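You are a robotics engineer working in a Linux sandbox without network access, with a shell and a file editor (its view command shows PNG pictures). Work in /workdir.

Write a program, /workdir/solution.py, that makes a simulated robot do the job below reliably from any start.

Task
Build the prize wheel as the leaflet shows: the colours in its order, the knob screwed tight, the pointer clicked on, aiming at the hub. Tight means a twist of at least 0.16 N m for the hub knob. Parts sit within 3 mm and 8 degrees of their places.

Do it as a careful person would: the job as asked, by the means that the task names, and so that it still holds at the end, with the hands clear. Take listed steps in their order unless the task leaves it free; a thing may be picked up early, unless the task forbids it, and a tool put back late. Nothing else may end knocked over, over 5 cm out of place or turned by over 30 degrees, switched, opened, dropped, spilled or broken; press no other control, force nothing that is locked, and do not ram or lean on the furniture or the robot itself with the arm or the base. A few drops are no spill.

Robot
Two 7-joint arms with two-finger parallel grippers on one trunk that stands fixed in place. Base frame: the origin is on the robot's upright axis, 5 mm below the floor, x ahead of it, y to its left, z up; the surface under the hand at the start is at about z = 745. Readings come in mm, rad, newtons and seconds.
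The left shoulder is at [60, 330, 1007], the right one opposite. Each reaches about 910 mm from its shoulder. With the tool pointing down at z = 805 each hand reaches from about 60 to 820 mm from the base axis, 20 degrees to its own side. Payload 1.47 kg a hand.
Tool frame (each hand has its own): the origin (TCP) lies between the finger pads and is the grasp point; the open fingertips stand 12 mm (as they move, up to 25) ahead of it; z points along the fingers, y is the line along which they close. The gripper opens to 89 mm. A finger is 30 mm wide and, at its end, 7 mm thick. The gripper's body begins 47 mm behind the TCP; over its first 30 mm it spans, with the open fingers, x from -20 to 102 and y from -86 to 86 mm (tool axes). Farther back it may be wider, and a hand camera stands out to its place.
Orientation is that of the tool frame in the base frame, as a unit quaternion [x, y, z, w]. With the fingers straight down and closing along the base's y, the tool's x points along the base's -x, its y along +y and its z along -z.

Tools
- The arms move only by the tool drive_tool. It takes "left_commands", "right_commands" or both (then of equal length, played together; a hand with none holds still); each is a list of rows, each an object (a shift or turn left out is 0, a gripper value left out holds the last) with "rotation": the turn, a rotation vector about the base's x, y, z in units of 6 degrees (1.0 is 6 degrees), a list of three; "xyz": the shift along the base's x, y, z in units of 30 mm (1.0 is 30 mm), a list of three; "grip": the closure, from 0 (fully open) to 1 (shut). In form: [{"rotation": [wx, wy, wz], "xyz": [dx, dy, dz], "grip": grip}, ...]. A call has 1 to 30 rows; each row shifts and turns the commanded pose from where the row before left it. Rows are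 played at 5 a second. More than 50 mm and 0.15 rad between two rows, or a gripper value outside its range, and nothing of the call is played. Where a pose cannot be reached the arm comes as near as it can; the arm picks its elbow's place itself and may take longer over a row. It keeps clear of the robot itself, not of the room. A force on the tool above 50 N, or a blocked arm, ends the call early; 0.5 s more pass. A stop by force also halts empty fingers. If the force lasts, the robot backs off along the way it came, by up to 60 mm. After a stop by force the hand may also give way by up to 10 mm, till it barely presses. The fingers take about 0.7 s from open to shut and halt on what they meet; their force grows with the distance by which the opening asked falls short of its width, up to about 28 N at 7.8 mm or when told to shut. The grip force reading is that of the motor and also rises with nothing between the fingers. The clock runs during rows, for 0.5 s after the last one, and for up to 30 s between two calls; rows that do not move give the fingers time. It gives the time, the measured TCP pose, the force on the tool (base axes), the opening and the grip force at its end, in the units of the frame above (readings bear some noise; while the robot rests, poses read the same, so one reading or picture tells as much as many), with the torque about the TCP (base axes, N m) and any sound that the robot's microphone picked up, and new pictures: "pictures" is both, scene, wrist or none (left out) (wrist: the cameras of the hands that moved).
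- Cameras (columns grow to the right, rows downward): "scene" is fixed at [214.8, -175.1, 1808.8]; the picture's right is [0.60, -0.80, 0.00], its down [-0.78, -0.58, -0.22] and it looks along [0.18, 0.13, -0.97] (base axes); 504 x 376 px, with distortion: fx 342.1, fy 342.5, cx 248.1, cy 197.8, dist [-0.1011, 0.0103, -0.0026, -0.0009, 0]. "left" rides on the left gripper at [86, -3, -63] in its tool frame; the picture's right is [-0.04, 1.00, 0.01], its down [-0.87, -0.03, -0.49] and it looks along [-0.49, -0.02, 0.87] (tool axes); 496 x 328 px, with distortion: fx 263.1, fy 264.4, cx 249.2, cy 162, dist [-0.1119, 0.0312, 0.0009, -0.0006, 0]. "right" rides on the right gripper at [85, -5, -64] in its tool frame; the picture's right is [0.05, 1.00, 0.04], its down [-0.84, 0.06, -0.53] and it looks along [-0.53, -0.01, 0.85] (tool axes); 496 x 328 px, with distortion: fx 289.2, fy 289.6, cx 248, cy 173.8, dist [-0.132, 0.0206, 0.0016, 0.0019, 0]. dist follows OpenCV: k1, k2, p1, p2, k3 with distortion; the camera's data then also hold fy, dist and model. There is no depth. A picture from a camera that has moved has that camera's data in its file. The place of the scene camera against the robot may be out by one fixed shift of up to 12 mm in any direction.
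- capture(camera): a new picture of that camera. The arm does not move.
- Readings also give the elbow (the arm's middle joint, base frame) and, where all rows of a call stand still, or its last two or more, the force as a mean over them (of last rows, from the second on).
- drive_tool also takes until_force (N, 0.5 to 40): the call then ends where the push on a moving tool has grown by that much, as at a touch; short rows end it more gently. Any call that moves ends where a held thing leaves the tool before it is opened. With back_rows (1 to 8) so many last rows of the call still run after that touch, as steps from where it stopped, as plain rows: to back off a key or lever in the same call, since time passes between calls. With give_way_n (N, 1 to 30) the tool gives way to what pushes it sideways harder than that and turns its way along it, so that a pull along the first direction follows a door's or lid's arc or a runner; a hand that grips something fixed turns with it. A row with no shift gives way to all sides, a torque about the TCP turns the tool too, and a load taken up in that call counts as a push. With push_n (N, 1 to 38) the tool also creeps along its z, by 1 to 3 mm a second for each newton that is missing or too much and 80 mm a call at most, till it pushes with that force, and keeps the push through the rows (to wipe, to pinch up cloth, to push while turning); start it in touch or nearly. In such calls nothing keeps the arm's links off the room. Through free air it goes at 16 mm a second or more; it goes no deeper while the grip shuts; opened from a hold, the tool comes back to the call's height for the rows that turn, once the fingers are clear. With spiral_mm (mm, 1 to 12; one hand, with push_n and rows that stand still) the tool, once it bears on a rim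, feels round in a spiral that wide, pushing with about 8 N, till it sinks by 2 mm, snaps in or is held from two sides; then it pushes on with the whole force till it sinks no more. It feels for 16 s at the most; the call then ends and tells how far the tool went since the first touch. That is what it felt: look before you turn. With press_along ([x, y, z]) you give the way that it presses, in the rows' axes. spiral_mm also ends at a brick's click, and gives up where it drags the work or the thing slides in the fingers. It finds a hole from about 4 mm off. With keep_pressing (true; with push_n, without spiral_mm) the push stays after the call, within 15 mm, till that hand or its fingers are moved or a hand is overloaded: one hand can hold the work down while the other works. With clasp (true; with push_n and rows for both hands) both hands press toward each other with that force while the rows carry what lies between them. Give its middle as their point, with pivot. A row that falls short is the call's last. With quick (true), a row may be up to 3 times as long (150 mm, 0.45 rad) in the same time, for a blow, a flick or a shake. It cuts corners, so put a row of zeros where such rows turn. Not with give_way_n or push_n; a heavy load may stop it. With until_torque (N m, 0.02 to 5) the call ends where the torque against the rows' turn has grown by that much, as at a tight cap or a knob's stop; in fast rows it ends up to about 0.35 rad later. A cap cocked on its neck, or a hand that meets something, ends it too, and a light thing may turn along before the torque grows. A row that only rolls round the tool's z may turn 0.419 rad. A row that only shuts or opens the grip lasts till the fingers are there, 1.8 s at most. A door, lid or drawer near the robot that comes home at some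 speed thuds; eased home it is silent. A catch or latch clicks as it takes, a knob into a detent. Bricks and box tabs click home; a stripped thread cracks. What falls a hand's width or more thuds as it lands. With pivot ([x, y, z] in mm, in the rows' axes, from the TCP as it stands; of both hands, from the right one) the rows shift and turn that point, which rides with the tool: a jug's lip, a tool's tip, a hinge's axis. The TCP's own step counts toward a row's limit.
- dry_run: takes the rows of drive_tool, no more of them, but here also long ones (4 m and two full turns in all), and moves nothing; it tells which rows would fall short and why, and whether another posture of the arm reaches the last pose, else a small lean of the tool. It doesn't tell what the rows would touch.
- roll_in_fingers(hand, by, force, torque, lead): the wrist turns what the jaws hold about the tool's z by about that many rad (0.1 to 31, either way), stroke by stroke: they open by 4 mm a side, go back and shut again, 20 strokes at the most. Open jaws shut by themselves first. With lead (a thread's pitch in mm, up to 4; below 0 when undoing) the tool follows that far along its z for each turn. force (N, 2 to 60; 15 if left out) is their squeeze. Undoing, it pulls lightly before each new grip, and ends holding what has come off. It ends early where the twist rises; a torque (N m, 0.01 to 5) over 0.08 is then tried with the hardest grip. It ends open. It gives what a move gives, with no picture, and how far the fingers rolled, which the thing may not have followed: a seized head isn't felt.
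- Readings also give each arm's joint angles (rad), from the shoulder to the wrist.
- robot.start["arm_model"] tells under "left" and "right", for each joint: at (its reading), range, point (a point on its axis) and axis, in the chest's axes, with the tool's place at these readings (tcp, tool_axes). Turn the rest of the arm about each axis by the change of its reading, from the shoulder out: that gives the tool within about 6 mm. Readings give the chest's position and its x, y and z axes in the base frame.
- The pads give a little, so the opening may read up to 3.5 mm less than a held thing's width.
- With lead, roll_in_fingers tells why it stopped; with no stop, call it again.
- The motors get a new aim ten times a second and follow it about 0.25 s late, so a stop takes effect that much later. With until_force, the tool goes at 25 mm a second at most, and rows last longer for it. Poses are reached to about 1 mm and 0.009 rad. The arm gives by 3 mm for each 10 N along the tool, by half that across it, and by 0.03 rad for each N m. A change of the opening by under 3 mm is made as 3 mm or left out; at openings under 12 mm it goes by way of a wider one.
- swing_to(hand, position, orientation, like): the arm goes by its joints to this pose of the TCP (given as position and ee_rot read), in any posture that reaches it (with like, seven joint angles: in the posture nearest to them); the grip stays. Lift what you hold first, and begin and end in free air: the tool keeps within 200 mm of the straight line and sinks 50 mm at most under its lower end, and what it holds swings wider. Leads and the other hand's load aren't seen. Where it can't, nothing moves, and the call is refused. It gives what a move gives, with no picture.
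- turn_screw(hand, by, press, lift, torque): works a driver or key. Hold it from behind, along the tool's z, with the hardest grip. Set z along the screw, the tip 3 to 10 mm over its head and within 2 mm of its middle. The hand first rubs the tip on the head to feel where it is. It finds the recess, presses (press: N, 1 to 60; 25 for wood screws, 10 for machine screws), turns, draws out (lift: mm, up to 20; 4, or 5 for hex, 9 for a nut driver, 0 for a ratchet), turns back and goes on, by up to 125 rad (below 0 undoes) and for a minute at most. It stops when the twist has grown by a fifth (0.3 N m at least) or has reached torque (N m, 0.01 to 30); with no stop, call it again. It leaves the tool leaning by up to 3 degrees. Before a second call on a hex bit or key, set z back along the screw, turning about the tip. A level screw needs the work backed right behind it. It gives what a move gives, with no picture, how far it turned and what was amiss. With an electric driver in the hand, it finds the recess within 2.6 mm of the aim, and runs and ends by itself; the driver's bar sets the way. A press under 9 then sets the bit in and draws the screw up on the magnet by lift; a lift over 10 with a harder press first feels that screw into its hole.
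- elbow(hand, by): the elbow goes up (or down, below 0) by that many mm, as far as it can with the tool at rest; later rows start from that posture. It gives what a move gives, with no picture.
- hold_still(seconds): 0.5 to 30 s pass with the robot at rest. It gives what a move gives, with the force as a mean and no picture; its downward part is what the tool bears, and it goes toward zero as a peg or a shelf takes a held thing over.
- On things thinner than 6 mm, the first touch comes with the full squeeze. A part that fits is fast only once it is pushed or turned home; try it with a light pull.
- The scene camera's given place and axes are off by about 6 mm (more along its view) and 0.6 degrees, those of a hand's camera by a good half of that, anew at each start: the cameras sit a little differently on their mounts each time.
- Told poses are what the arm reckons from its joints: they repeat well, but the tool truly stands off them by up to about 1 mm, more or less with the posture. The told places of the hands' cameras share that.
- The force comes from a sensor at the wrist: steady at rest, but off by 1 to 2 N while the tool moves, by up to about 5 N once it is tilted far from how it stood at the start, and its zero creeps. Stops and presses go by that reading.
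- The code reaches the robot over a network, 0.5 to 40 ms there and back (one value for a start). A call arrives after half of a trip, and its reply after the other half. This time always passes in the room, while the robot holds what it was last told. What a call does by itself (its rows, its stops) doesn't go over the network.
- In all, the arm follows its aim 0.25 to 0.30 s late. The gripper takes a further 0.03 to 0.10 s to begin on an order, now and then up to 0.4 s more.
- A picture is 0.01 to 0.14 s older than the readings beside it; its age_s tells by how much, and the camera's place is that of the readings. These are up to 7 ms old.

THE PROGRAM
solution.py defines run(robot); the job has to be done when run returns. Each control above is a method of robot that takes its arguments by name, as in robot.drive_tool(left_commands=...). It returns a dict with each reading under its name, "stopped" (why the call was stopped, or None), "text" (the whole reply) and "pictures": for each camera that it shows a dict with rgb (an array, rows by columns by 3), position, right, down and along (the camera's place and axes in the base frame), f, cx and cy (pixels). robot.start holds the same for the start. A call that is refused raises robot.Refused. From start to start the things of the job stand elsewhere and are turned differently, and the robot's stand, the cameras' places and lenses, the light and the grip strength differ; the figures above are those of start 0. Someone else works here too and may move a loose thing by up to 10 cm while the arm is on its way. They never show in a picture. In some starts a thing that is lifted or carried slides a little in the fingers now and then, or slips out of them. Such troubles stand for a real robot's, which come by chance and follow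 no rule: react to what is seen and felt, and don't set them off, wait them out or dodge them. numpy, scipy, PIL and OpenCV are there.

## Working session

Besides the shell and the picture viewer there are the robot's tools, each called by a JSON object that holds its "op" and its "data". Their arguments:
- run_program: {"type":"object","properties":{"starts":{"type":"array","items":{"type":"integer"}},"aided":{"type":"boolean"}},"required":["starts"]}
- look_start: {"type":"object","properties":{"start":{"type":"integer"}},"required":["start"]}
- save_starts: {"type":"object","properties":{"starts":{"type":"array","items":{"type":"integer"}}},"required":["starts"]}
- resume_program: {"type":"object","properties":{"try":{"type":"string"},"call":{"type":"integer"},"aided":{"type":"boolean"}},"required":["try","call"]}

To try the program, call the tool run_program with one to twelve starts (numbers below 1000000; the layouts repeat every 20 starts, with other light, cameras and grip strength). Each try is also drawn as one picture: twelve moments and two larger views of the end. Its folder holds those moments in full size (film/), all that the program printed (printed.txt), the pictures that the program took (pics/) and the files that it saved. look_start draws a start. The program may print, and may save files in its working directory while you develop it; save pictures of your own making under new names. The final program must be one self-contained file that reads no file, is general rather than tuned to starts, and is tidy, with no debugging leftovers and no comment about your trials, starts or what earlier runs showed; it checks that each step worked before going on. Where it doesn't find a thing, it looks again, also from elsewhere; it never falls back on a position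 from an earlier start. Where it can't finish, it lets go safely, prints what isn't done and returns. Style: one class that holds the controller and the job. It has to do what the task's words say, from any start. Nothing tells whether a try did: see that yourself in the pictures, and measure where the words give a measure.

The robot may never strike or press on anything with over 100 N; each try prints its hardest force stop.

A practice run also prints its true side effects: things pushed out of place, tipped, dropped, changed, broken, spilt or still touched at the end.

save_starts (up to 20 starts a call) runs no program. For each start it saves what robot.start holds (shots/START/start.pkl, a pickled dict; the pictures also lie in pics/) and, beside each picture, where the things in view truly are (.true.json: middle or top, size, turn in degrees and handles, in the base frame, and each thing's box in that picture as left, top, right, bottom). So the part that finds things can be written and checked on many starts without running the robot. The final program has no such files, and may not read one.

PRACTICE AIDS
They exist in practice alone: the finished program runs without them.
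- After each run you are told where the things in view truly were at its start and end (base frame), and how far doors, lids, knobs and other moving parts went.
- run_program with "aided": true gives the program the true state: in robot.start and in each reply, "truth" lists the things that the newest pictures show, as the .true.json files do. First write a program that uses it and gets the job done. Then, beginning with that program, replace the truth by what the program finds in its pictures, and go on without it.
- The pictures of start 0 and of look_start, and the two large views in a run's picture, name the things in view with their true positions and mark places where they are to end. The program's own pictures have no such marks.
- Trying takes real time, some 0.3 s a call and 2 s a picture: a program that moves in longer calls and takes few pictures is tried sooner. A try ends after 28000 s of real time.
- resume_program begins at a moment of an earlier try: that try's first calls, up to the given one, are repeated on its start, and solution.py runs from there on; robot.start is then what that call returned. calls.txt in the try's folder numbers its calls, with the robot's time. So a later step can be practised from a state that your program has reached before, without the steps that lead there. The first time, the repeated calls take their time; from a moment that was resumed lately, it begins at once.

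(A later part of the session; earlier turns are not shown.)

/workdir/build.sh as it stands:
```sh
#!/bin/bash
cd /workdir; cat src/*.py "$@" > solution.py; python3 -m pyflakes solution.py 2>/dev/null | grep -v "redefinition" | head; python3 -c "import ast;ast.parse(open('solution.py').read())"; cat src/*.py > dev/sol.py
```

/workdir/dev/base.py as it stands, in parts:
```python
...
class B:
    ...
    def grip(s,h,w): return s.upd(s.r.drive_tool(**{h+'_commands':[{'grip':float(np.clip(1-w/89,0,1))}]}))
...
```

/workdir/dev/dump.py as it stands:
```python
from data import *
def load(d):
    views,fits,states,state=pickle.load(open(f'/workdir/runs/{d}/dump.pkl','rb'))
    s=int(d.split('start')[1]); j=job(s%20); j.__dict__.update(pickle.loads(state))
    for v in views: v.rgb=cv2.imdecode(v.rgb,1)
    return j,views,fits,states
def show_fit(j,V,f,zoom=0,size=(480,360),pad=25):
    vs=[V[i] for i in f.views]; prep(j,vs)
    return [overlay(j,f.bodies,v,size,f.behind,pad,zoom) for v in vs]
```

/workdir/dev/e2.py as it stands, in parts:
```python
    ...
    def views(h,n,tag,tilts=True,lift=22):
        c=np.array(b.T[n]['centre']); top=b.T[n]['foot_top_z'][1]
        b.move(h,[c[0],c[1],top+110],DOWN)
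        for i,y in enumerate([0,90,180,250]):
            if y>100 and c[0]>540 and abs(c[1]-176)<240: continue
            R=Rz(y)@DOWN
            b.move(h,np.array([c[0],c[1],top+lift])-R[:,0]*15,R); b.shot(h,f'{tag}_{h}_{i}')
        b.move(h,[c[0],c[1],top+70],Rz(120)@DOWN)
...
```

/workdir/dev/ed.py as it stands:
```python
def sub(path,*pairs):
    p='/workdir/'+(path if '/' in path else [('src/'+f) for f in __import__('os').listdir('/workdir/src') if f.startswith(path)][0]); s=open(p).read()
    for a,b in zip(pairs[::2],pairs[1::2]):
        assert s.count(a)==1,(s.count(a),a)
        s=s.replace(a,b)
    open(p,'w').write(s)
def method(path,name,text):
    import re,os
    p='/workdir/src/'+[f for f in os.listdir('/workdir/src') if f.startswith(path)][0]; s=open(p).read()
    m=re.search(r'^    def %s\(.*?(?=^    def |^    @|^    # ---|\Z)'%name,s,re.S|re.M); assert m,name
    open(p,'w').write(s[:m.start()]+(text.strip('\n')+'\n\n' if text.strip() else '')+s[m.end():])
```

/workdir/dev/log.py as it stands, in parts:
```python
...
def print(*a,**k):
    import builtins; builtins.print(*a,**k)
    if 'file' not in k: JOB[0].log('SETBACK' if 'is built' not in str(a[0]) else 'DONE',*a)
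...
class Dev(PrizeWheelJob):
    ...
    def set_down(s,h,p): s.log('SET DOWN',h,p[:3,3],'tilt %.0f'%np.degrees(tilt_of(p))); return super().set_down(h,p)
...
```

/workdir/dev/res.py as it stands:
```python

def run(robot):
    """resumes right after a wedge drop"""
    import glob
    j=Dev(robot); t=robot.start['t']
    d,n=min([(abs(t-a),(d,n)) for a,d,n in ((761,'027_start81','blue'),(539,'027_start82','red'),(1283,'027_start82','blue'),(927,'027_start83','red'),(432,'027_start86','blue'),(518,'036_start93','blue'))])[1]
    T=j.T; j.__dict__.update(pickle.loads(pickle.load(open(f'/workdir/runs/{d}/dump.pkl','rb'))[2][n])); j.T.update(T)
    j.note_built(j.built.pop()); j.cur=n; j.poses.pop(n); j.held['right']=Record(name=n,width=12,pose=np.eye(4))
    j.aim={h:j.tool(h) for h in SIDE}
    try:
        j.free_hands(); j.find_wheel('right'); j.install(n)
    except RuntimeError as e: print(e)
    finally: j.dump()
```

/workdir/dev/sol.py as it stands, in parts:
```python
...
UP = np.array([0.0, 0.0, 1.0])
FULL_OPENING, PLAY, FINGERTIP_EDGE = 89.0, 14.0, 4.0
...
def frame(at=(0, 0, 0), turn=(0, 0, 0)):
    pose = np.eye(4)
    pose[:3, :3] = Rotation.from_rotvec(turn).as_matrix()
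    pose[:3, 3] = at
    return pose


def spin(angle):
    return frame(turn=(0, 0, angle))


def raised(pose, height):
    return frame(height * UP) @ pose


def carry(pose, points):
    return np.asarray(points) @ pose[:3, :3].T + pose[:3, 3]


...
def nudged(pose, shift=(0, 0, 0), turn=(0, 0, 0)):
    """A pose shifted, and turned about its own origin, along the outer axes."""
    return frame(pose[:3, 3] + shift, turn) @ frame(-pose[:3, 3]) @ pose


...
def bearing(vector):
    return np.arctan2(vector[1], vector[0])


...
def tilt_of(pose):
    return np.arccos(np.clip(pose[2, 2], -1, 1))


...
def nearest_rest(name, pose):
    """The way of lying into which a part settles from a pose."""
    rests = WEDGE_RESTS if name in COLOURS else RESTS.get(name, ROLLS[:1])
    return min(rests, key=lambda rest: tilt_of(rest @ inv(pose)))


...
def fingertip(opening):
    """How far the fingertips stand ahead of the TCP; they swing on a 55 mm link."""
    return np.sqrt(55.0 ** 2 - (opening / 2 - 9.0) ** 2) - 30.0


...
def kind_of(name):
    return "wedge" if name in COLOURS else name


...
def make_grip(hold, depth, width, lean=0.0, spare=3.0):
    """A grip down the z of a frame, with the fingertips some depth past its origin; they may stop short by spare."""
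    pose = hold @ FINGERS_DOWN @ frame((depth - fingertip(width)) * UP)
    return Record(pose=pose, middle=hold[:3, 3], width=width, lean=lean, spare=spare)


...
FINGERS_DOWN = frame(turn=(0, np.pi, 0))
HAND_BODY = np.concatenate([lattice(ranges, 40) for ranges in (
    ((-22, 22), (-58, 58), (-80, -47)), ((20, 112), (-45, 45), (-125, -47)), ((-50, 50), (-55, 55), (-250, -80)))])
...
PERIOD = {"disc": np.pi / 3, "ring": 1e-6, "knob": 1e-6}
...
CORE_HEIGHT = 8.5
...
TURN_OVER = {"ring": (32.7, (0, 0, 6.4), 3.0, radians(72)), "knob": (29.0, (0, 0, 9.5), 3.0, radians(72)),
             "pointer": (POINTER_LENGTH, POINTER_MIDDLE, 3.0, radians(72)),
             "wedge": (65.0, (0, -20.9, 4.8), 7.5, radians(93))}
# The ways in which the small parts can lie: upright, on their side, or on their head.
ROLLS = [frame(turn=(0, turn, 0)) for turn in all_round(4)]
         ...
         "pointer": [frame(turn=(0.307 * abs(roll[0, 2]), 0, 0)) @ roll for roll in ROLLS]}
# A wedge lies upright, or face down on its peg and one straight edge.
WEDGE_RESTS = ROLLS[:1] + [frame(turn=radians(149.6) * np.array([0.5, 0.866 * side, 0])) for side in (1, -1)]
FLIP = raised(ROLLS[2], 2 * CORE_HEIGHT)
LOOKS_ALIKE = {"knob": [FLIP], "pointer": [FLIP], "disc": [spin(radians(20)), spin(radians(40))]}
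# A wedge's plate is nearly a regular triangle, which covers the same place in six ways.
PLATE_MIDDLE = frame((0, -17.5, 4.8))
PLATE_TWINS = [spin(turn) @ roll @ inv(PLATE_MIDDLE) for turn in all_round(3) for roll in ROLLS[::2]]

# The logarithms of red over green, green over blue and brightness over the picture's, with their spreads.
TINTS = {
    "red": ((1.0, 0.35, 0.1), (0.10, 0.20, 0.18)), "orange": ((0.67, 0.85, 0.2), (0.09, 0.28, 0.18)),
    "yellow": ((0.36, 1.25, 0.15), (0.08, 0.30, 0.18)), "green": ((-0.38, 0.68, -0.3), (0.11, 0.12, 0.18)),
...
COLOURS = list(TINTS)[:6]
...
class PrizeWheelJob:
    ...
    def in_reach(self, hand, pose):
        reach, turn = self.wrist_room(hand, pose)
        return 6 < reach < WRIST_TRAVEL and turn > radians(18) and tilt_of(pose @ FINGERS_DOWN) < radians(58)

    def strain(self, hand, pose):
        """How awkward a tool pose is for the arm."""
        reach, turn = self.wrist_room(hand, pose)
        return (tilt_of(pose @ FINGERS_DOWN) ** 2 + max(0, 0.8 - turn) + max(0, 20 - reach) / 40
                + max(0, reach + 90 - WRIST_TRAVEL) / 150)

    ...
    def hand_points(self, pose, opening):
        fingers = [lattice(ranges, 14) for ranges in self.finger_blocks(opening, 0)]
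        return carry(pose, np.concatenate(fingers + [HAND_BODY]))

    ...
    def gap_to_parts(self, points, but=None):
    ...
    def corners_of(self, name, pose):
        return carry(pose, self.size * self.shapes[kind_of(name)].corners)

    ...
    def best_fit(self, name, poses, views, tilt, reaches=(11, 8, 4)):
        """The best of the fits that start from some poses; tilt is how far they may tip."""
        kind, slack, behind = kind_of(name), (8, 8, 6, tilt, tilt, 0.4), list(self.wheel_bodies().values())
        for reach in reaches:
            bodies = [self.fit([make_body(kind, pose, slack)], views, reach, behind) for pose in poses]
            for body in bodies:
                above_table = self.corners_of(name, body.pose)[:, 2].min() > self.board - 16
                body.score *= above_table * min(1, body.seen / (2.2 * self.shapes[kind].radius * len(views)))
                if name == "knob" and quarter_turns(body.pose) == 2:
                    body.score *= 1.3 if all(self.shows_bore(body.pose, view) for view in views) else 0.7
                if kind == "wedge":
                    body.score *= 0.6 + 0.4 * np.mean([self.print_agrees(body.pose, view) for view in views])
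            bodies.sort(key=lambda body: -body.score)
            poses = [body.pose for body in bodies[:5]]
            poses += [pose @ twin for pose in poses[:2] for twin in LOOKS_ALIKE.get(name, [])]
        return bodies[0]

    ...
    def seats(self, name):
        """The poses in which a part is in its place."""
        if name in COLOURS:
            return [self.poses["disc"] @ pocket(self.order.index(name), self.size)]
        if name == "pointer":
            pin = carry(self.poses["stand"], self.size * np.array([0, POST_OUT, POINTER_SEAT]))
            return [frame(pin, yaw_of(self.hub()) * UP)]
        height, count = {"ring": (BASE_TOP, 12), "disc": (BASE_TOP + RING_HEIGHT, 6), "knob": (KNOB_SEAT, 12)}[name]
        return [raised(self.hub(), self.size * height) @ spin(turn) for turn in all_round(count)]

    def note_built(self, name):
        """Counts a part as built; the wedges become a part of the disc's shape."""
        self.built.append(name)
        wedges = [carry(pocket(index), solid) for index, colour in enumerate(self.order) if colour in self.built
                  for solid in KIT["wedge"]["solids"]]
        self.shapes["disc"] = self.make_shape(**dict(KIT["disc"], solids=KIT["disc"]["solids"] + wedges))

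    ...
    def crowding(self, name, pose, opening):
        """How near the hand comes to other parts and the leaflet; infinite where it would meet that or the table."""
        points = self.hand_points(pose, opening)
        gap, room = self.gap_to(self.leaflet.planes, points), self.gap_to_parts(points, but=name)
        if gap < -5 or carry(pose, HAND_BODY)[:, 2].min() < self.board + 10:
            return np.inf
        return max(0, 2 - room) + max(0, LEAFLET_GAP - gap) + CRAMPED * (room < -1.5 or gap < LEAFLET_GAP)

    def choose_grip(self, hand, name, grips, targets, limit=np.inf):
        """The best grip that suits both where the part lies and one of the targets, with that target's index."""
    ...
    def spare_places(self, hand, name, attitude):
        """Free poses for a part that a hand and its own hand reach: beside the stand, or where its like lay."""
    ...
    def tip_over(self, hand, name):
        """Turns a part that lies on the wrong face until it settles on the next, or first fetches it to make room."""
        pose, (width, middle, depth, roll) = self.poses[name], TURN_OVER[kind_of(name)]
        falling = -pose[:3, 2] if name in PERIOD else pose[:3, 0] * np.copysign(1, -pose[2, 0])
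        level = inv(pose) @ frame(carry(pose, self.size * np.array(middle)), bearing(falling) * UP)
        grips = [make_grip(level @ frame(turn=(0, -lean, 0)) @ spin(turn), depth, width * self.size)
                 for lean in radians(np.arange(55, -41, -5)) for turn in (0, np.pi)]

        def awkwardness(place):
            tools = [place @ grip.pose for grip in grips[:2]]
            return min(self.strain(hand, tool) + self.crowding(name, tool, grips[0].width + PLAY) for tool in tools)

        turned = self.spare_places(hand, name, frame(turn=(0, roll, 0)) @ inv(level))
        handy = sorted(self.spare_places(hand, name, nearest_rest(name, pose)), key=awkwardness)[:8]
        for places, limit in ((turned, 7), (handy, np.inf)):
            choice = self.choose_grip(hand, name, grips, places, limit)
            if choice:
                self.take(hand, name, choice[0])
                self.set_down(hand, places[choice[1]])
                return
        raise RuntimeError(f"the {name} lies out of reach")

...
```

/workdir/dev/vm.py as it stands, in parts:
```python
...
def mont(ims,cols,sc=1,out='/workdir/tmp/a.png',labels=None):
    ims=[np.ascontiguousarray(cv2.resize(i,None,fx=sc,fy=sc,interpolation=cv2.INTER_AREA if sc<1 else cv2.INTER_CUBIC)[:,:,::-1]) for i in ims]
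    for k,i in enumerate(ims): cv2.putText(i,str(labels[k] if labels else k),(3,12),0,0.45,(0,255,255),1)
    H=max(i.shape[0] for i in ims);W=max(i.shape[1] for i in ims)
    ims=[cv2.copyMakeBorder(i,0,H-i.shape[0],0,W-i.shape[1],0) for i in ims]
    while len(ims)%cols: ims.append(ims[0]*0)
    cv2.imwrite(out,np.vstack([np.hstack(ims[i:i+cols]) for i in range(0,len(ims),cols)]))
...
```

```bash
cd /workdir && ls runs/043_start93/film | head -20; ./py - <<'EOF'
from dump import *
j,V,F,S=load('043_start93'); j.__dict__.update(pickle.loads(S['blue'])); j.note_built(j.built.pop())
pose=F[4].bodies[0].pose; j.poses['blue']=pose; print(j.size,j.board, j.corners_of('blue',pose)[:,2].min())
class Stop(Exception): pass
def take(h,n,g):
    global G; G=g; raise Stop
j.take=take; j.aim['right']=V[F[4].views[-1]].tool
try: j.tip_over('right','blue')
except Stop: pass
tool=pose@G.pose; print(tool, fingertip(G.width))
for dz in (0,3):
  for n,p in dict(tipA=(7.9,-53.5,.5),tipB=(-7.9,-53.5,.5),tipA9=(7.9,-53.5,9.1),tipB9=(-7.9,-53.5,9.1),rim0=(0,11.7,.5),rim9=(0,11.7,9.1)).items(): print(dz,n,carry(inv(raised(tool,dz))@pose,np.array(p)*j.size))
EOF
```

```text
00_516s.png
01_516s.png
02_546s.png
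03_546s.png
04_576s.png
05_576s.png
06_608s.png
07_608s.png
08_640s.png
09_640s.png
10_663s.png
11_663s.png
1.0646658377979639 747.3583897900149 738.2932816123194
[[  -0.4     0.72   -0.57  295.66]
 [   0.41    0.69    0.59 -206.19]
 [   0.82    0.     -0.57  761.6 ]
 [   0.      0.      0.      1.  ]] 18.678085862279744
0 tipA [ -4.53 -34.52  20.35]
0 tipB [ -6.98 -34.52   3.71]
0 tipA9 [-13.19 -31.83  21.62]
0 tipB9 [-15.64 -31.83   4.98]
0 rim0 [14.42 31.83  9.05]
0 rim9 [ 5.76 34.52 10.33]
3 tipA [ -6.99 -34.52  22.07]
3 tipB [ -9.44 -34.52   5.43]
3 tipA9 [-15.65 -31.83  23.35]
3 tipB9 [-18.1  -31.83   6.7 ]
3 rim0 [11.96 31.83 10.77]
3 rim9 [ 3.3  34.52 12.05]
```

View /workdir/runs/043_start93/film.png

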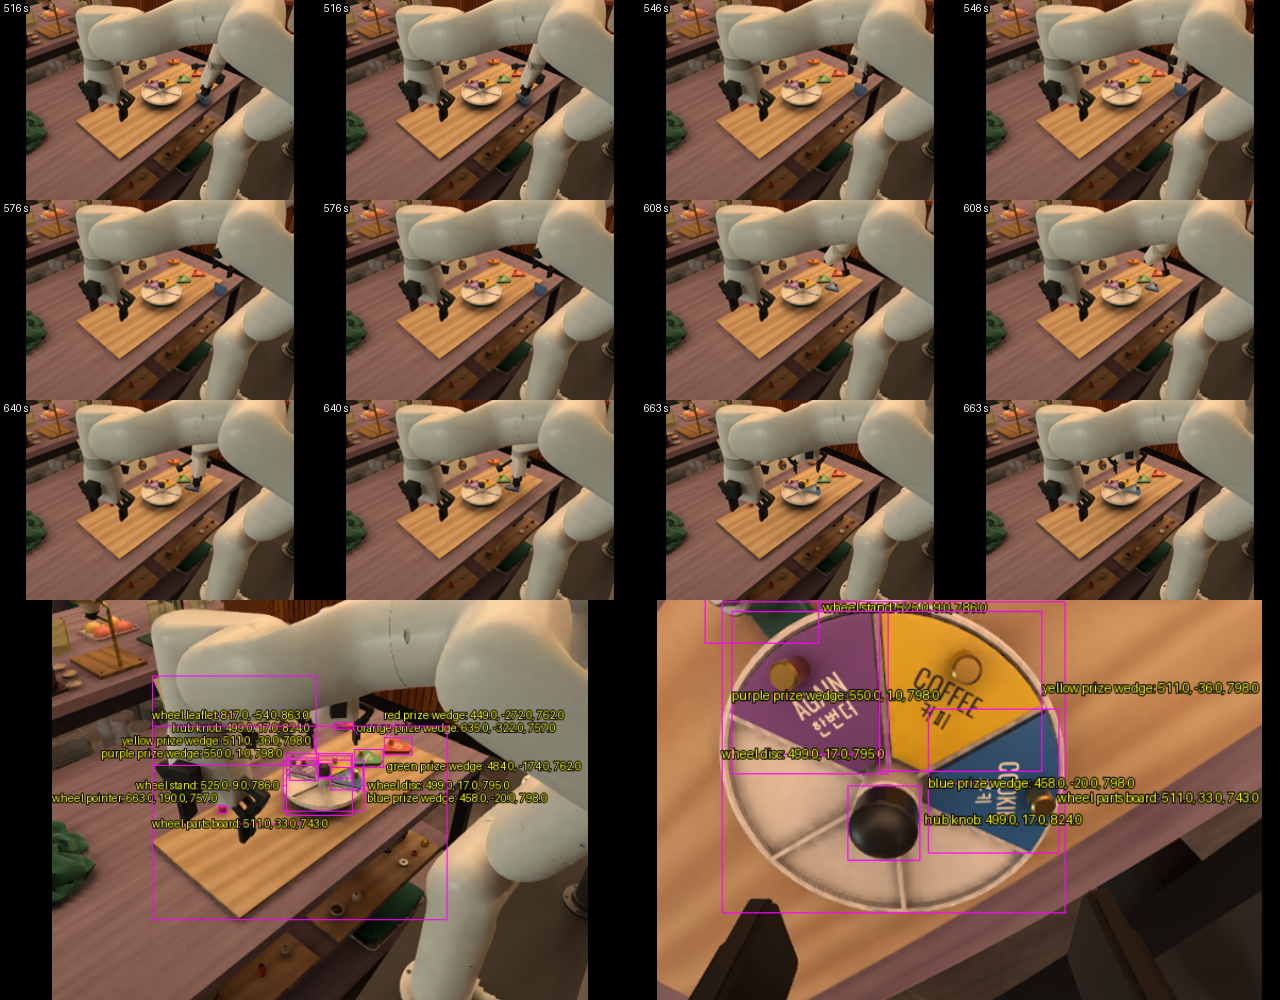

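```bash
cd /workdir && ./py - <<'EOF'
from ed import *
sub('00','(0, -20.9, 4.8), 7.5, radians(93)','(0, -20.9, 4.8), 11.0, radians(93)')
sub('60','''        grips = [make_grip(level @ frame(turn=(0, -lean, 0)) @ spin(turn), depth,''','''        if name in COLOURS:
            level = nudged(level, 8 * level[:3, 2], 0.85 * np.cross(level[:3, 1], (0, level[1, 1], 0)))
        grips = [make_grip(level @ frame(turn=(0, -lean, 0)) @ spin(turn), depth,''',
'''or first fetches it to make room."""
''','''or first fetches it to make room.

        A wedge lies askew: the fingers are set square to its tip and rim, and higher so as to clear the table.
        """
''')
EOF
./build.sh dev/log.py dev/res.py; cat > tmp/tip.py <<'EOF'
from dump import *
j,V,F,S=load('043_start93'); j.__dict__.update(pickle.loads(S['blue'])); j.note_built(j.built.pop())
pose=F[4].bodies[0].pose; j.poses['blue']=pose; print(j.size,j.board, j.corners_of('blue',pose)[:,2].min())
def take(h,n,g):
    global G; G=g
def sd(h,p):
    global P; P=p
j.take=take; j.set_down=sd; j.aim['right']=V[F[4].views[-1]].tool
j.tip_over('right','blue')
tool=pose@G.pose; print(tool, fingertip(G.width), np.degrees([tilt_of(P),tilt_of(tool@FINGERS_DOWN),tilt_of(P@G.pose@FINGERS_DOWN)]))
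print([j.hand_points(tool,w)[:,2].min() for w in (G.width,G.width+14)], carry(P@G.pose,HAND_BODY)[:,2].min()-j.board)
for n,p in dict(tipA=(7.9,-53.5,.5),tipB=(-7.9,-53.5,.5),tipA9=(7.9,-53.5,9.1),tipB9=(-7.9,-53.5,9.1),rim0=(0,11.7,.5),rim9=(0,11.7,9.1)).items(): print(n,carry(inv(tool)@pose,np.array(p)*j.size))
rng=np.random.default_rng(0); import time
for k in range(24):
    rest=WEDGE_RESTS[1+k%2]; xy=rng.uniform((370,-330),(680,-110))
    j.poses['blue']=frame(np.r_[xy,j.board+25.6*j.size],rng.uniform(0,6.3)*UP)@rest; out=[]; t=time.time()
    if j.gap_to_parts(carry(j.poses['blue'],j.size*j.shapes['wedge'].at),'blue')<0: continue
    try:
        for _ in range(3):
            p=j.poses['blue']; j.tip_over('right','blue'); j.poses['blue']=P; out.append(np.degrees([tilt_of(P),tilt_of(p@G.pose@FINGERS_DOWN),tilt_of(P@G.pose@FINGERS_DOWN)]).round().tolist())
            if tilt_of(P)<1.5: break
    except RuntimeError as e: out.append(e)
    print(xy.round(),out,P[:2,3].round(),'%.1f'%(time.time()-t))
EOF
./py tmp/tip.py
```

```text
1.0646658377979639 747.3583897900149 738.2932816123194
[[  -0.56    0.63   -0.54  293.5 ]
 [   0.24    0.75    0.62 -204.31]
 [   0.79    0.21   -0.57  767.56]
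 [   0.      0.      0.      1.  ]] 18.678085862279744 [60.44 55.26 38.  ]
[np.float64(739.6319433048234), np.float64(740.6496238579217)] 13.53962429642354
tipA [ -2.65 -36.61  20.19]
tipB [ -5.1  -36.61   3.55]
tipA9 [-11.69 -36.07  21.53]
tipB9 [-14.14 -36.07   4.88]
rim0 [ 0.21 32.68 11.27]
rim9 [-8.83 33.23 12.6 ]
[ 567. -271.] [[61.0, 55.0, 38.0]] [499. 176.] 0.5
[ 375. -151.] [[61.0, 55.0, 38.0]] [ 452. -111.] 0.4
[ 558. -170.] [[150.0, 12.0, 12.0], [61.0, 55.0, 38.0]] [ 437. -147.] 1.5
[ 660. -151.] [RuntimeError('the blue lies out of reach')] [ 437. -147.] 1.0
[ 424. -140.] [[150.0, 12.0, 12.0], [150.0, 12.0, 12.0], [150.0, 12.0, 12.0]] [ 610. -198.] 2.2
[ 409. -182.] [[61.0, 55.0, 38.0]] [ 504. -125.] 0.6
[ 561. -246.] [[61.0, 55.0, 38.0]] [499. 176.] 0.5
[ 674. -179.] [[61.0, 55.0, 38.0]] [ 504. -125.] 0.7
[ 583. -244.] [[150.0, 12.0, 12.0], [61.0, 55.0, 38.0]] [499. 176.] 1.0
[ 594. -214.] [[150.0, 12.0, 12.0], [61.0, 55.0, 38.0]] [474. 151.] 0.9
[ 554. -256.] [[61.0, 55.0, 38.0]] [ 429. -118.] 0.7
[ 396. -147.] [[61.0, 55.0, 38.0]] [ 445. -186.] 0.4
[ 550. -264.] [[150.0, 13.0, 13.0], [61.0, 55.0, 38.0]] [ 462. -123.] 1.4
[ 432. -123.] [[150.0, 12.0, 12.0], [61.0, 55.0, 38.0]] [ 437. -147.] 1.8
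[ 403. -192.] [[61.0, 55.0, 38.0]] [ 452. -111.] 0.7
```

```bash
cd /workdir && cat > tmp/tip2.py <<'EOF'
exec(open('tmp/tip.py').read().split("j.tip_over")[0])
cg=j.choose_grip
def choose(h,n,grips,places,limit):
    r=cg(h,n,grips,places,limit)
    if dbg:
        f=lambda p:[(j.in_reach(h,p@g.pose),round(j.strain(h,p@g.pose),1),round(j.crowding(n,p@g.pose,g.width+14),1)) for g in grips[:2]]
        if limit==7: print('  here',j.poses[n][:2,3].round(),*[tuple(map(float,a)) for a in f(j.poses[n])])
        else:
            for p in places: print('     ',p[:2,3].round(),*[tuple(map(float,a)) for a in f(p)])
            print('  chosen',r and r[1])
    return r
j.choose_grip=choose
print({n:p[:2,3].round() for n,p in j.poses.items()}, j.vacated['wedge'])
rng=np.random.default_rng(0)
for k in range(24):
    rest=WEDGE_RESTS[1+k%2]; xy=rng.uniform((370,-330),(680,-110))
    j.poses['blue']=frame(np.r_[xy,j.board+25.6*j.size],rng.uniform(0,6.3)*UP)@rest
    if round(xy[0]) not in (660,424): continue
    dbg=True
    try:
        for _ in range(2):
            j.tip_over('right','blue'); j.poses['blue']=P
    except RuntimeError as e: print(e)
EOF
./py tmp/tip2.py
```

```text
1.0646658377979639 747.3583897900149 738.2932816123194
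{'stand': array([499.,  19.]), 'pointer': array([661., 191.]), 'red': array([ 471., -268.]), 'orange': array([ 634., -297.]), 'green': array([ 505., -170.]), 'ring': array([499.,  19.]), 'disc': array([499.,  19.]), 'knob': array([499.,  19.]), 'purple': array([572.,  -4.]), 'yellow': array([516., -56.]), 'blue': array([ 300., -182.])} [array([ 598.92, -185.73,  747.69])]
  here [ 660. -151.] (1.0, 0.9, inf) (1.0, 0.9, inf)
      [ 431. -108.] (1.0, 0.9, inf) (1.0, 0.9, 0.0)
      [ 588. -174.] (1.0, 0.9, inf) (1.0, 0.9, 0.0)
      [ 611. -175.] (1.0, 0.9, inf) (1.0, 0.9, 0.0)
      [ 600. -170.] (0.0, 1.5, inf) (1.0, 0.9, 0.0)
      [508. 187.] (1.0, 0.9, inf) (1.0, 0.9, 0.0)
      [ 610. -198.] (0.0, 1.4, inf) (0.0, 1.7, 0.0)
      [504. 168.] (1.0, 0.9, inf) (1.0, 0.9, 1.1)
      [484. 166.] (0.0, 2.6, inf) (0.0, 2.6, 0.0)
  chosen None
the blue lies out of reach
  here [ 424. -140.] (1.0, 0.9, inf) (1.0, 1.2, 34.8)
      [ 431. -108.] (1.0, 0.9, inf) (1.0, 0.9, 0.0)
      [ 588. -174.] (1.0, 0.9, inf) (1.0, 0.9, 0.0)
      [ 611. -175.] (1.0, 0.9, inf) (1.0, 0.9, 0.0)
      [ 600. -170.] (0.0, 1.5, inf) (1.0, 0.9, 0.0)
      [508. 187.] (1.0, 0.9, inf) (1.0, 0.9, 0.0)
      [ 610. -198.] (0.0, 1.4, inf) (0.0, 1.7, 0.0)
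      [504. 168.] (1.0, 0.9, inf) (1.0, 0.9, 1.1)
      [484. 166.] (0.0, 2.6, inf) (0.0, 2.6, 0.0)
  chosen 5
  here [ 610. -198.] (0.0, 1.4, inf) (0.0, 1.7, 0.0)
      [ 431. -108.] (1.0, 0.9, inf) (1.0, 0.9, 0.0)
      [ 588. -174.] (1.0, 0.9, inf) (1.0, 0.9, 0.0)
      [ 611. -175.] (1.0, 0.9, inf) (1.0, 0.9, 0.0)
      [ 600. -170.] (0.0, 1.5, inf) (1.0, 0.9, 0.0)
      [508. 187.] (1.0, 0.9, inf) (1.0, 0.9, 0.0)
      [ 610. -198.] (0.0, 1.4, inf) (0.0, 1.7, 0.0)
      [504. 168.] (1.0, 0.9, inf) (1.0, 0.9, 1.1)
      [484. 166.] (0.0, 2.6, inf) (0.0, 2.6, 0.0)
  chosen 5
```

```bash
cd /workdir && ./py - <<'EOF'
from ed import *
sub('60','''        def awkwardness(place):
            tools = [place @ grip.pose for grip in grips[:2]]
            return min(self.strain(hand, tool) + self.crowding(name, tool, grips[0].width + PLAY) for tool in tools)
''','''        def has_room(place):
            tools = [place @ grip.pose for grip in grips[:2] if self.in_reach(hand, place @ grip.pose)]
            return any(self.strain(hand, tool) + self.crowding(name, tool, width + PLAY) < 1.6 for tool in tools)
''','''        handy = sorted(self.spare_places(hand, name, nearest_rest(name, pose)), key=awkwardness)[:8]
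        for places, limit in ((turned, 7), (handy, np.inf)):
            choice = self.choose_grip(''','''        roomy = list(filter(has_room, self.spare_places(hand, name, nearest_rest(name, pose))))
        for places, limit in ((turned, 7), (roomy, np.inf), (turned, np.inf)):
            choice = places and self.choose_grip(''')
EOF
./build.sh dev/log.py dev/res.py; ./py tmp/tip.py | tail -15
```

```text
[ 567. -271.] [[61.0, 55.0, 38.0]] [499. 176.] 0.4
[ 375. -151.] [[61.0, 55.0, 38.0]] [ 452. -111.] 0.4
[ 558. -170.] [[150.0, 12.0, 12.0], [61.0, 55.0, 38.0]] [ 437. -147.] 1.5
[ 660. -151.] [RuntimeError('the blue lies out of reach')] [ 437. -147.] 1.3
[ 424. -140.] [[150.0, 13.0, 13.0], [61.0, 55.0, 38.0]] [ 462. -123.] 1.4
[ 409. -182.] [[61.0, 55.0, 38.0]] [ 504. -125.] 0.6
[ 561. -246.] [[61.0, 55.0, 38.0]] [499. 176.] 0.5
[ 674. -179.] [[61.0, 55.0, 38.0]] [ 504. -125.] 0.6
[ 583. -244.] [[150.0, 12.0, 12.0], [61.0, 55.0, 38.0]] [499. 176.] 0.9
[ 594. -214.] [[150.0, 12.0, 12.0], [61.0, 55.0, 38.0]] [474. 151.] 0.9
[ 554. -256.] [[61.0, 55.0, 38.0]] [ 429. -118.] 0.7
[ 396. -147.] [[61.0, 55.0, 38.0]] [ 445. -186.] 0.4
[ 550. -264.] [[150.0, 13.0, 13.0], [61.0, 55.0, 38.0]] [ 462. -123.] 1.4
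[ 432. -123.] [[150.0, 12.0, 12.0], [61.0, 55.0, 38.0]] [ 437. -147.] 1.8
[ 403. -192.] [[61.0, 55.0, 38.0]] [ 452. -111.] 0.7
```

{"op": "resume_program", "data": {"try": "036_start93", "call": 222, "aided": true}}

```text
start 93: the program ran to its end; ended at 664 s after 82 calls; force stops 0; side effects: none; picture: runs/044_start93/film.png
truly, at the start (base frame, mm): wheel stand middle [526.0, 9.0, 786.0], turned -106.0 degrees; bearing ring middle [671.0, 345.0, 754.0], turned -79.0 degrees; wheel disc middle [469.0, 300.0, 764.0], turned -160.0 degrees; purple prize wedge middle [602.0, -183.0, 762.0], turned 138.0 degrees; yellow prize wedge middle [298.0, -250.0, 758.0], turned 176.0 degrees; blue prize wedge middle [318.0, -80.0, 757.0], turned -143.0 degrees; orange prize wedge middle [635.0, -321.0, 757.0], turned 1.0 degrees; green prize wedge middle [484.0, -174.0, 762.0], turned -82.0 degrees; red prize wedge middle [449.0, -272.0, 762.0], turned -85.0 degrees; hub knob middle [735.0, 277.0, 749.0], turned 21.0 degrees; wheel pointer middle [663.0, 190.0, 757.0], turned 60.0 degrees; wheel parts board middle [511.0, 33.0, 743.0], turned -99.0 degrees
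truly, at the end (base frame, mm): wheel stand middle [525.0, 9.0, 786.0], turned -106.0 degrees; wheel disc middle [499.0, 17.0, 795.0], turned -167.0 degrees; purple prize wedge middle [550.0, 1.0, 798.0], turned -107.0 degrees; yellow prize wedge middle [511.0, -36.0, 798.0], turned -168.0 degrees; blue prize wedge middle [459.0, -19.0, 798.0], turned 133.0 degrees; orange prize wedge middle [635.0, -322.0, 757.0], turned 1.0 degrees; green prize wedge middle [484.0, -174.0, 762.0], turned -82.0 degrees; red prize wedge middle [449.0, -272.0, 762.0], turned -85.0 degrees; hub knob middle [499.0, 17.0, 824.0], turned 82.0 degrees; wheel pointer middle [663.0, 190.0, 757.0], turned 60.0 degrees; wheel parts board middle [511.0, 33.0, 743.0], turned -99.0 degrees; wheel leaflet middle [817.0, -54.0, 863.0], turned -98.0 degrees
```

{"op": "resume_program", "data": {"try": "027_start86", "call": 178, "aided": true}}

```text
start 86: the program ran to its end; ended at 565 s after 77 calls; force stops 0; side effects: none; picture: runs/045_start86/film.png
truly, at the start (base frame, mm): wheel stand middle [572.0, -38.0, 793.0], turned -58.0 degrees; bearing ring middle [575.0, 108.0, 762.0], turned 62.0 degrees; wheel disc middle [437.0, 243.0, 772.0], turned -61.0 degrees; blue prize wedge middle [419.0, -240.0, 765.0], turned -95.0 degrees; red prize wedge middle [672.0, -192.0, 770.0], turned -164.0 degrees; purple prize wedge middle [589.0, -321.0, 770.0], turned 43.0 degrees; orange prize wedge middle [811.0, -292.0, 760.0], turned 139.0 degrees; green prize wedge middle [717.0, -328.0, 770.0], turned 121.0 degrees; yellow prize wedge middle [533.0, -227.0, 770.0], turned -126.0 degrees; hub knob middle [666.0, 286.0, 758.0], turned -86.0 degrees; wheel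 pointer middle [593.0, 193.0, 765.0], turned 27.0 degrees; wheel parts board middle [550.0, -35.0, 752.0], turned -77.0 degrees
truly, at the end (base frame, mm): wheel stand middle [570.0, -37.0, 793.0], turned -59.0 degrees; bearing ring middle [547.0, -51.0, 780.0], turned 56.0 degrees; wheel disc middle [547.0, -50.0, 802.0], turned -60.0 degrees; blue prize wedge middle [592.0, -25.0, 804.0], turned -60.0 degrees; red prize wedge middle [672.0, -192.0, 770.0], turned -164.0 degrees; purple prize wedge middle [589.0, -321.0, 770.0], turned 43.0 degrees; orange prize wedge middle [811.0, -292.0, 760.0], turned 139.0 degrees; green prize wedge middle [717.0, -328.0, 770.0], turned 121.0 degrees; yellow prize wedge middle [533.0, -227.0, 770.0], turned -126.0 degrees; hub knob middle [547.0, -51.0, 829.0], turned -129.0 degrees; wheel pointer middle [593.0, 193.0, 765.0], turned 27.0 degrees; wheel parts board middle [550.0, -35.0, 752.0], turned -77.0 degrees; wheel leaflet middle [863.0, 50.0, 877.0], turned -76.0 degrees; green staff t-shirt middle [672.0, 591.0, 787.0], its own corners (two of the hem, then the upper outer ends) [[760.0, 500.0, 749.0], [553.0, 579.0, 748.0], [562.0, 564.0, 766.0], [724.0, 605.0, 748.0]], the middle of its top edge [589.0, 629.0, 758.0], 14% lying open
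```

```bash
cd /workdir && for r in 044_start93 045_start86; do echo $r; grep -E "loose|TUMBLED|take|SET DOWN|SETBACK|heard|lowered|stopped" runs/$r/log.txt | cut -c1-200; done
```

```text
044_start93
[222 538] loose blue f2 0.25 tilt 23 [  -6.9    1.1   14.2 -179.2 -126.1]
[225 546] loose blue f3 0.23 tilt 23 [  -7.1    1.1   14.1 -179.1 -126.1]
[245 575] TUMBLED blue f4 0.89 tilt 149 [-0.3  0.5  0.5 -0.3 -0.3]
[245 575] take blue lean 0 yaw -34 w 69.2 tool tilt 55
[253 601] SET DOWN right [497.9 175.1 783.9] tilt 60
[256 610]     drive_tool right {'until_force': 4} [477.4, 166.5, 788.0] F [-0.9, -0.4, 0.8] M 0.1 w 69.6 ['stopped in row 12 (right hand): FORCE ']
[263 622] loose blue f5 0.89 tilt 0 [-0.2  0.7 -0.3 -0.2  0. ]
[263 622] take blue lean 0 yaw -2 w 12.5 tool tilt 0
[285 657] lowered blue 0.7
045_start86
[192 478] TUMBLED blue f2 0.92 tilt 147 [ 0.7 -0.4  0.9 -0.   0.3]
[192 478] take blue lean 0 yaw -132 w 65.8 tool tilt 56
[199 496] SET DOWN right [532.5 101.3 793.7] tilt 68
[202 505]     drive_tool right {'until_force': 4} [514.7, 93.1, 807.0] F [-1.0, 0.0, 0.0] M 0.08 w 66.8 ['stopped in row 8 (right hand): FORCE t']
[209 516] loose blue f3 0.55 tilt 0 [ 11.    3.6  -0.1 119.3   0. ]
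[212 524] loose blue f4 0.51 tilt 0 [ 11.2   3.7   0.2 119.3   0. ]
[217 532] loose blue f5 0.43 tilt 32 [ 11.  -10.6  10.2   4.5  32. ]
[220 538] loose blue f6 0.82 tilt 0 [ 1.3 -0.4  0.3 -0.2  0. ]
[220 538] take blue lean 0 yaw -66 w 11.8 tool tilt 0
[233 558] lowered blue 0.5
```

{"op": "resume_program", "data": {"try": "027_start82", "call": 655, "aided": true}}

```text
start 82: the program ran to its end; ended at 1683 s after 213 calls; force stops 0; side effects: none; picture: runs/046_start82/film.png
truly, at the start (base frame, mm): wheel stand middle [524.0, -6.0, 797.0], turned -84.0 degrees; bearing ring middle [756.0, 190.0, 754.0], turned -177.0 degrees; wheel disc middle [495.0, 277.0, 774.0], turned 135.0 degrees; purple prize wedge middle [326.0, -160.0, 772.0], turned -62.0 degrees; red prize wedge middle [650.0, -392.0, 762.0], turned 81.0 degrees; blue prize wedge middle [506.0, -314.0, 772.0], turned -170.0 degrees; orange prize wedge middle [519.0, -156.0, 772.0], turned -61.0 degrees; green prize wedge middle [400.0, -339.0, 772.0], turned 113.0 degrees; yellow prize wedge middle [297.0, -302.0, 772.0], turned -94.0 degrees; hub knob middle [633.0, 260.0, 769.0], turned 100.0 degrees; wheel pointer middle [709.0, 205.0, 754.0], turned 23.0 degrees; wheel parts board middle [489.0, -19.0, 752.0], turned -99.0 degrees; wheel leaflet middle [765.0, -93.0, 876.0], turned -97.0 degrees
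truly, at the end (base frame, mm): wheel stand middle [524.0, -6.0, 797.0], turned -84.0 degrees; wheel disc middle [495.0, -8.0, 807.0], turned 91.0 degrees; purple prize wedge middle [552.0, -7.0, 809.0], turned -89.0 degrees; red prize wedge middle [524.0, -57.0, 809.0], turned -149.0 degrees; blue prize wedge middle [485.0, -141.0, 789.0], turned -152.0 degrees; orange prize wedge middle [519.0, -156.0, 772.0], turned -61.0 degrees; hub knob middle [495.0, -9.0, 837.0], turned -32.0 degrees; wheel pointer middle [709.0, 205.0, 754.0], turned 23.0 degrees; wheel parts board middle [489.0, -19.0, 752.0], turned -99.0 degrees; wheel leaflet middle [765.0, -93.0, 876.0], turned -97.0 degrees
the right hand did not arrive (out of reach)
the right hand was held up (stopped in row 6 (right hand): the force on the tool changed by as much as was asked; the commanded pose now lies on the row's line, as far along as the tool got)
the right hand was held up (stopped in row 6 (right hand): the force on the tool changed by as much as was asked; the commanded pose now lies on the row's line, as far along as the tool got)
the right hand was held up (stopped in row 6 (right hand): the force on the tool changed by as much as was asked; the commanded pose now lies on the row's line, as far along as the tool got)
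the right hand was held up (stopped in row 6 (right hand): the force on the tool changed by as much as was asked; the commanded pose now lies on the row's line, as far along as the tool got)
the right hand was held up (stopped in row 6 (right hand): the force on the tool changed by as much as was asked; the commanded pose now lies on the row's line, as far along as the tool got)
the blue could not be fitted
```

```bash
cd /workdir && for r in 046_start82; do echo $r; grep -E "loose|TUMBLED|take|SET DOWN|SETBACK|heard|lowered|stopped|short|UNWIND" runs/$r/log.txt | cut -c1-250 | head -24; done; ./py - <<'EOF'
from dump import *
j,V,F,S=load('046_start82')
fs=[f for f in F if f.tag=='tumbled']
ims=show_fit(j,V,fs[0],size=(400,300),pad=50)+show_fit(j,V,fs[1],size=(400,300),pad=50)
mont(ims,3)
EOF
```

```text
046_start82
[643 1295] UNWIND right [2.998, -0.941, -1.712, 1.175, -0.934, 1.689, 0.773] [0.621, -0.639, -0.73, 2.272, -0.415, 1.395, -1.323]
[671 1335] TUMBLED blue f2 0.83 tilt 110 [-0.2  0.6  1.7  0.1  0.2]
[671 1335] take blue lean 0 yaw -143 w 71.6 tool tilt 56
[674 1348] SETBACK the right hand did not arrive (out of reach)
[686 1369] loose blue f5 0.26 tilt 31 [ -5.5   4.5  -6.9  61.1 -79.4]
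[689 1376] loose blue f6 0.19 tilt 0 [  -5.5   -1.9   -6.5   59.7 -110. ]
[706 1401] TUMBLED blue f7 0.86 tilt 110 [-0.1  0.5  1.9  0.3  0.2]
[706 1401] take blue lean 0 yaw -142 w 71.6 tool tilt 56
[708 1411]     drive_tool right {'until_force': 8} [474.0, -128.6, 829.4] F [0.0, -0.3, 1.6] M 0.03 w 85.6 ['stopped in row 6 (right hand): FORCE t']
[708 1414] SETBACK the right hand was held up (stopped in row 6 (right hand): the force on the tool changed by as much as was asked; the commanded pose now lies on the row's line, as far along as the tool got)
[720 1435] loose blue f10 0.24 tilt 0 [   2.7  -10.2  -12.5  176.3 -110. ]
[723 1442] loose blue f11 0.23 tilt 8 [   2.    -4.4   -0.9 -179.9 -102.2]
[740 1467] TUMBLED blue f12 0.86 tilt 110 [-0.2  0.5  1.6  0.3  0.4]
[740 1467] take blue lean 0 yaw -142 w 71.6 tool tilt 56
[742 1476]     drive_tool right {'until_force': 8} [473.9, -128.6, 829.1] F [-0.2, -0.6, 0.2] M 0.07 w 86.0 ['stopped in row 6 (right hand): FORCE t']
[742 1479] SETBACK the right hand was held up (stopped in row 6 (right hand): the force on the tool changed by as much as was asked; the commanded pose now lies on the row's line, as far along as the tool got)
[754 1500] loose blue f15 0.19 tilt 0 [  -5.9    1.7   -4.5   67.7 -110. ]
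[757 1507] loose blue f16 0.20 tilt 0 [  -5.9   -2.    -8.2   57.4 -110. ]
[774 1532] TUMBLED blue f17 0.87 tilt 110 [-0.2  0.2  1.8  0.3  0.3]
[774 1532] take blue lean 0 yaw -143 w 71.6 tool tilt 56
[776 1541]     drive_tool right {'until_force': 8} [472.9, -129.1, 829.8] F [-0.6, -0.9, 1.3] M 0.03 w 86.0 ['stopped in row 6 (right hand): FORCE t']
[776 1544] SETBACK the right hand was held up (stopped in row 6 (right hand): the force on the tool changed by as much as was asked; the commanded pose now lies on the row's line, as far along as the tool got)
[788 1564] loose blue f20 0.27 tilt 32 [ -6.4   4.7  -6.8  60.9 -78.1]
[791 1572] loose blue f21 0.20 tilt 0 [  -7.1   -3.4  -14.    57.7 -110. ]
```

View /workdir/tmp/a.png

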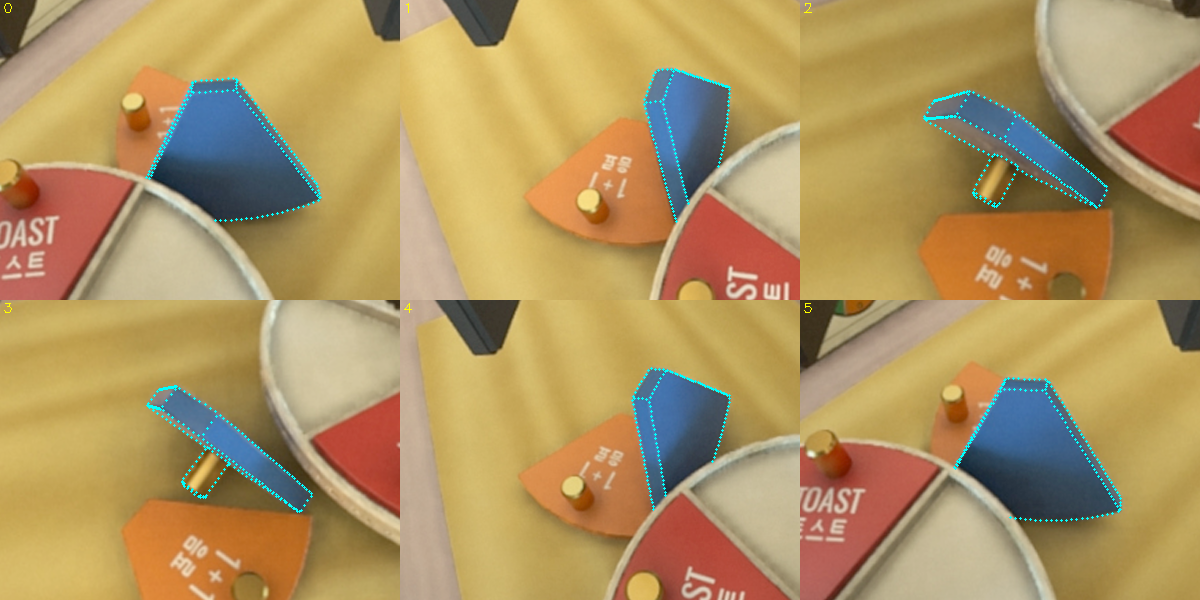

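```bash
cd /workdir && ./py - <<'EOF'
from ed import *
sub('00','''# A wedge lies upright, or face down on its peg and one straight edge.
WEDGE_RESTS = ROLLS[:1] + [frame(turn=radians(149.6) * np.array([0.5, 0.866 * side, 0])) for side in (1, -1)]
FLIP = raised(ROLLS[2], 2 * CORE_HEIGHT)
LOOKS_ALIKE = {"knob": [FLIP], "pointer": [FLIP], "disc": [spin(radians(20)), spin(radians(40))]}
''','''# A wedge lies upright, or is propped on its peg and one of its three edges.
WEDGE_RESTS = [frame(turn=radians(turn)) for turn in ((0, 0, 0), (-110, 0, 0), (74.8, 129.6, 0), (74.8, -129.6, 0))]
''','''for roll in ROLLS[::2]]
''','''for roll in ROLLS[::2]]
FLIP = raised(ROLLS[2], 2 * CORE_HEIGHT)
LOOKS_ALIKE = {"knob": [FLIP], "pointer": [FLIP], "disc": [spin(radians(20)), spin(radians(40))],
               "wedge": PLATE_MIDDLE @ PLATE_TWINS[2::2]}
''')
sub('50','LOOKS_ALIKE.get(name, [])','LOOKS_ALIKE.get(kind, [])')
method('60','tip_over','''    def turning_grips(self, name):
        """Grips for a part that lies on the wrong face, the two best first, and the attitude from which it settles.

        A wedge is pinched at its tip if that points up. Else it lies askew, and is gripped square from tip to rim.
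        """
        pose, (width, middle, depth, roll) = self.poses[name], TURN_OVER[kind_of(name)]
        falling = -pose[:3, 2] if name in PERIOD else pose[:3, 0] * np.copysign(1, -pose[2, 0])
        hold = inv(pose) @ frame(carry(pose, self.size * np.array(middle)), bearing(falling) * UP)
        if name in COLOURS:
            hold = nudged(hold, 8 * hold[:3, 2], 0.85 * np.cross(hold[:3, 1], (0, hold[1, 1], 0)))
        leans, attitude = range(-55, 41, 5), frame(turn=(0, roll, 0)) @ inv(hold)
        if name in COLOURS and pose[2, 1] < -0.7:
            hold, width = frame(self.size * np.array([0, -45, 4.8]), (np.pi / 2, 0, 0)), 9.0
            leans, attitude = (0, 15, -15, 30, -30), frame(turn=(-np.pi / 4, 0, 0))
        return [make_grip(hold @ frame(turn=(0, lean, 0)) @ spin(turn), depth, width * self.size)
                for lean in radians(leans) for turn in (0, np.pi)], attitude

    def tip_over(self, hand, name):
        """Turns a part onto its next face, or first fetches it to where the hand has room for that."""
        grips, attitude = self.turning_grips(name)

        def has_room(grip, place):
            tool = place @ grip.pose
            return self.in_reach(hand, tool) and self.crowding(name, tool, grip.width + PLAY) < 1

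        turned = self.spare_places(hand, name, attitude)
        roomy = [place for place in self.spare_places(hand, name, nearest_rest(name, self.poses[name]))
                 if any(has_room(grip, place) for grip in grips[:2])]
        for places, limit in ((turned, 7), (roomy, np.inf), (turned, np.inf)):
            choice = places and self.choose_grip(hand, name, grips, places, limit)
            if choice:
                self.take(hand, name, choice[0])
                self.set_down(hand, places[choice[1]])
                return
        raise RuntimeError(f"the {name} lies out of reach")
''')
EOF
./build.sh dev/log.py dev/res.py; ./py tmp/tip.py | tail -15
```

```text
[ 424. -140.] [[150.0, 37.0, 37.0], [61.0, 55.0, 38.0]] [ 437. -147.] 1.8
[ 463. -237.] [[45.0, 20.0, 45.0]] [ 447. -103.] 0.3
[ 409. -182.] [[61.0, 55.0, 38.0]] [ 445. -186.] 0.6
[ 561. -246.] [[45.0, 20.0, 45.0]] [ 447. -103.] 0.3
[ 674. -179.] [[61.0, 55.0, 38.0]] [ 445. -186.] 0.6
[ 583. -244.] [[45.0, 20.0, 45.0]] [ 439. -124.] 0.3
[ 594. -214.] [[150.0, 12.0, 12.0], [61.0, 55.0, 38.0]] [ 437. -147.] 1.0
[ 521. -134.] [[45.0, 20.0, 45.0]] [500. 181.] 0.3
[ 554. -256.] [[45.0, 25.0, 47.0]] [ 439. -124.] 0.3
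[ 396. -147.] [[45.0, 20.0, 45.0]] [502. 177.] 0.3
[ 444. -137.] [[61.0, 55.0, 38.0]] [487. 194.] 0.4
[ 474. -297.] [[45.0, 20.0, 45.0]] [ 599. -192.] 0.3
[ 550. -264.] [[61.0, 55.0, 38.0]] [ 445. -186.] 0.6
[ 432. -123.] [[45.0, 20.0, 45.0]] [ 430. -168.] 0.3
[ 403. -192.] [[61.0, 55.0, 38.0]] [499. 176.] 0.4
```

{"op": "resume_program", "data": {"try": "027_start82", "call": 655, "aided": true}}

```text
start 82: the program ran to its end; ended at 1407 s after 77 calls; force stops 0; side effects: none; picture: runs/047_start82/film.png
truly, at the start (base frame, mm): wheel stand middle [524.0, -6.0, 797.0], turned -84.0 degrees; bearing ring middle [756.0, 190.0, 754.0], turned -177.0 degrees; wheel disc middle [495.0, 277.0, 774.0], turned 135.0 degrees; purple prize wedge middle [326.0, -160.0, 772.0], turned -62.0 degrees; red prize wedge middle [650.0, -392.0, 762.0], turned 81.0 degrees; blue prize wedge middle [506.0, -314.0, 772.0], turned -170.0 degrees; orange prize wedge middle [519.0, -156.0, 772.0], turned -61.0 degrees; green prize wedge middle [400.0, -339.0, 772.0], turned 113.0 degrees; yellow prize wedge middle [297.0, -302.0, 772.0], turned -94.0 degrees; hub knob middle [633.0, 260.0, 769.0], turned 100.0 degrees; wheel pointer middle [709.0, 205.0, 754.0], turned 23.0 degrees; wheel parts board middle [489.0, -19.0, 752.0], turned -99.0 degrees; wheel leaflet middle [765.0, -93.0, 876.0], turned -97.0 degrees
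truly, at the end (base frame, mm): wheel stand middle [524.0, -6.0, 797.0], turned -84.0 degrees; wheel disc middle [495.0, -8.0, 807.0], turned 94.0 degrees; purple prize wedge middle [552.0, -4.0, 809.0], turned -86.0 degrees; red prize wedge middle [527.0, -56.0, 809.0], turned -146.0 degrees; blue prize wedge middle [470.0, -59.0, 809.0], turned 154.0 degrees; orange prize wedge middle [519.0, -156.0, 772.0], turned -61.0 degrees; green prize wedge middle [400.0, -339.0, 772.0], turned 113.0 degrees; yellow prize wedge middle [297.0, -302.0, 772.0], turned -94.0 degrees; hub knob middle [495.0, -9.0, 837.0], turned -32.0 degrees; wheel pointer middle [709.0, 205.0, 754.0], turned 23.0 degrees; wheel parts board middle [489.0, -19.0, 752.0], turned -99.0 degrees; wheel leaflet middle [765.0, -93.0, 876.0], turned -97.0 degrees
```

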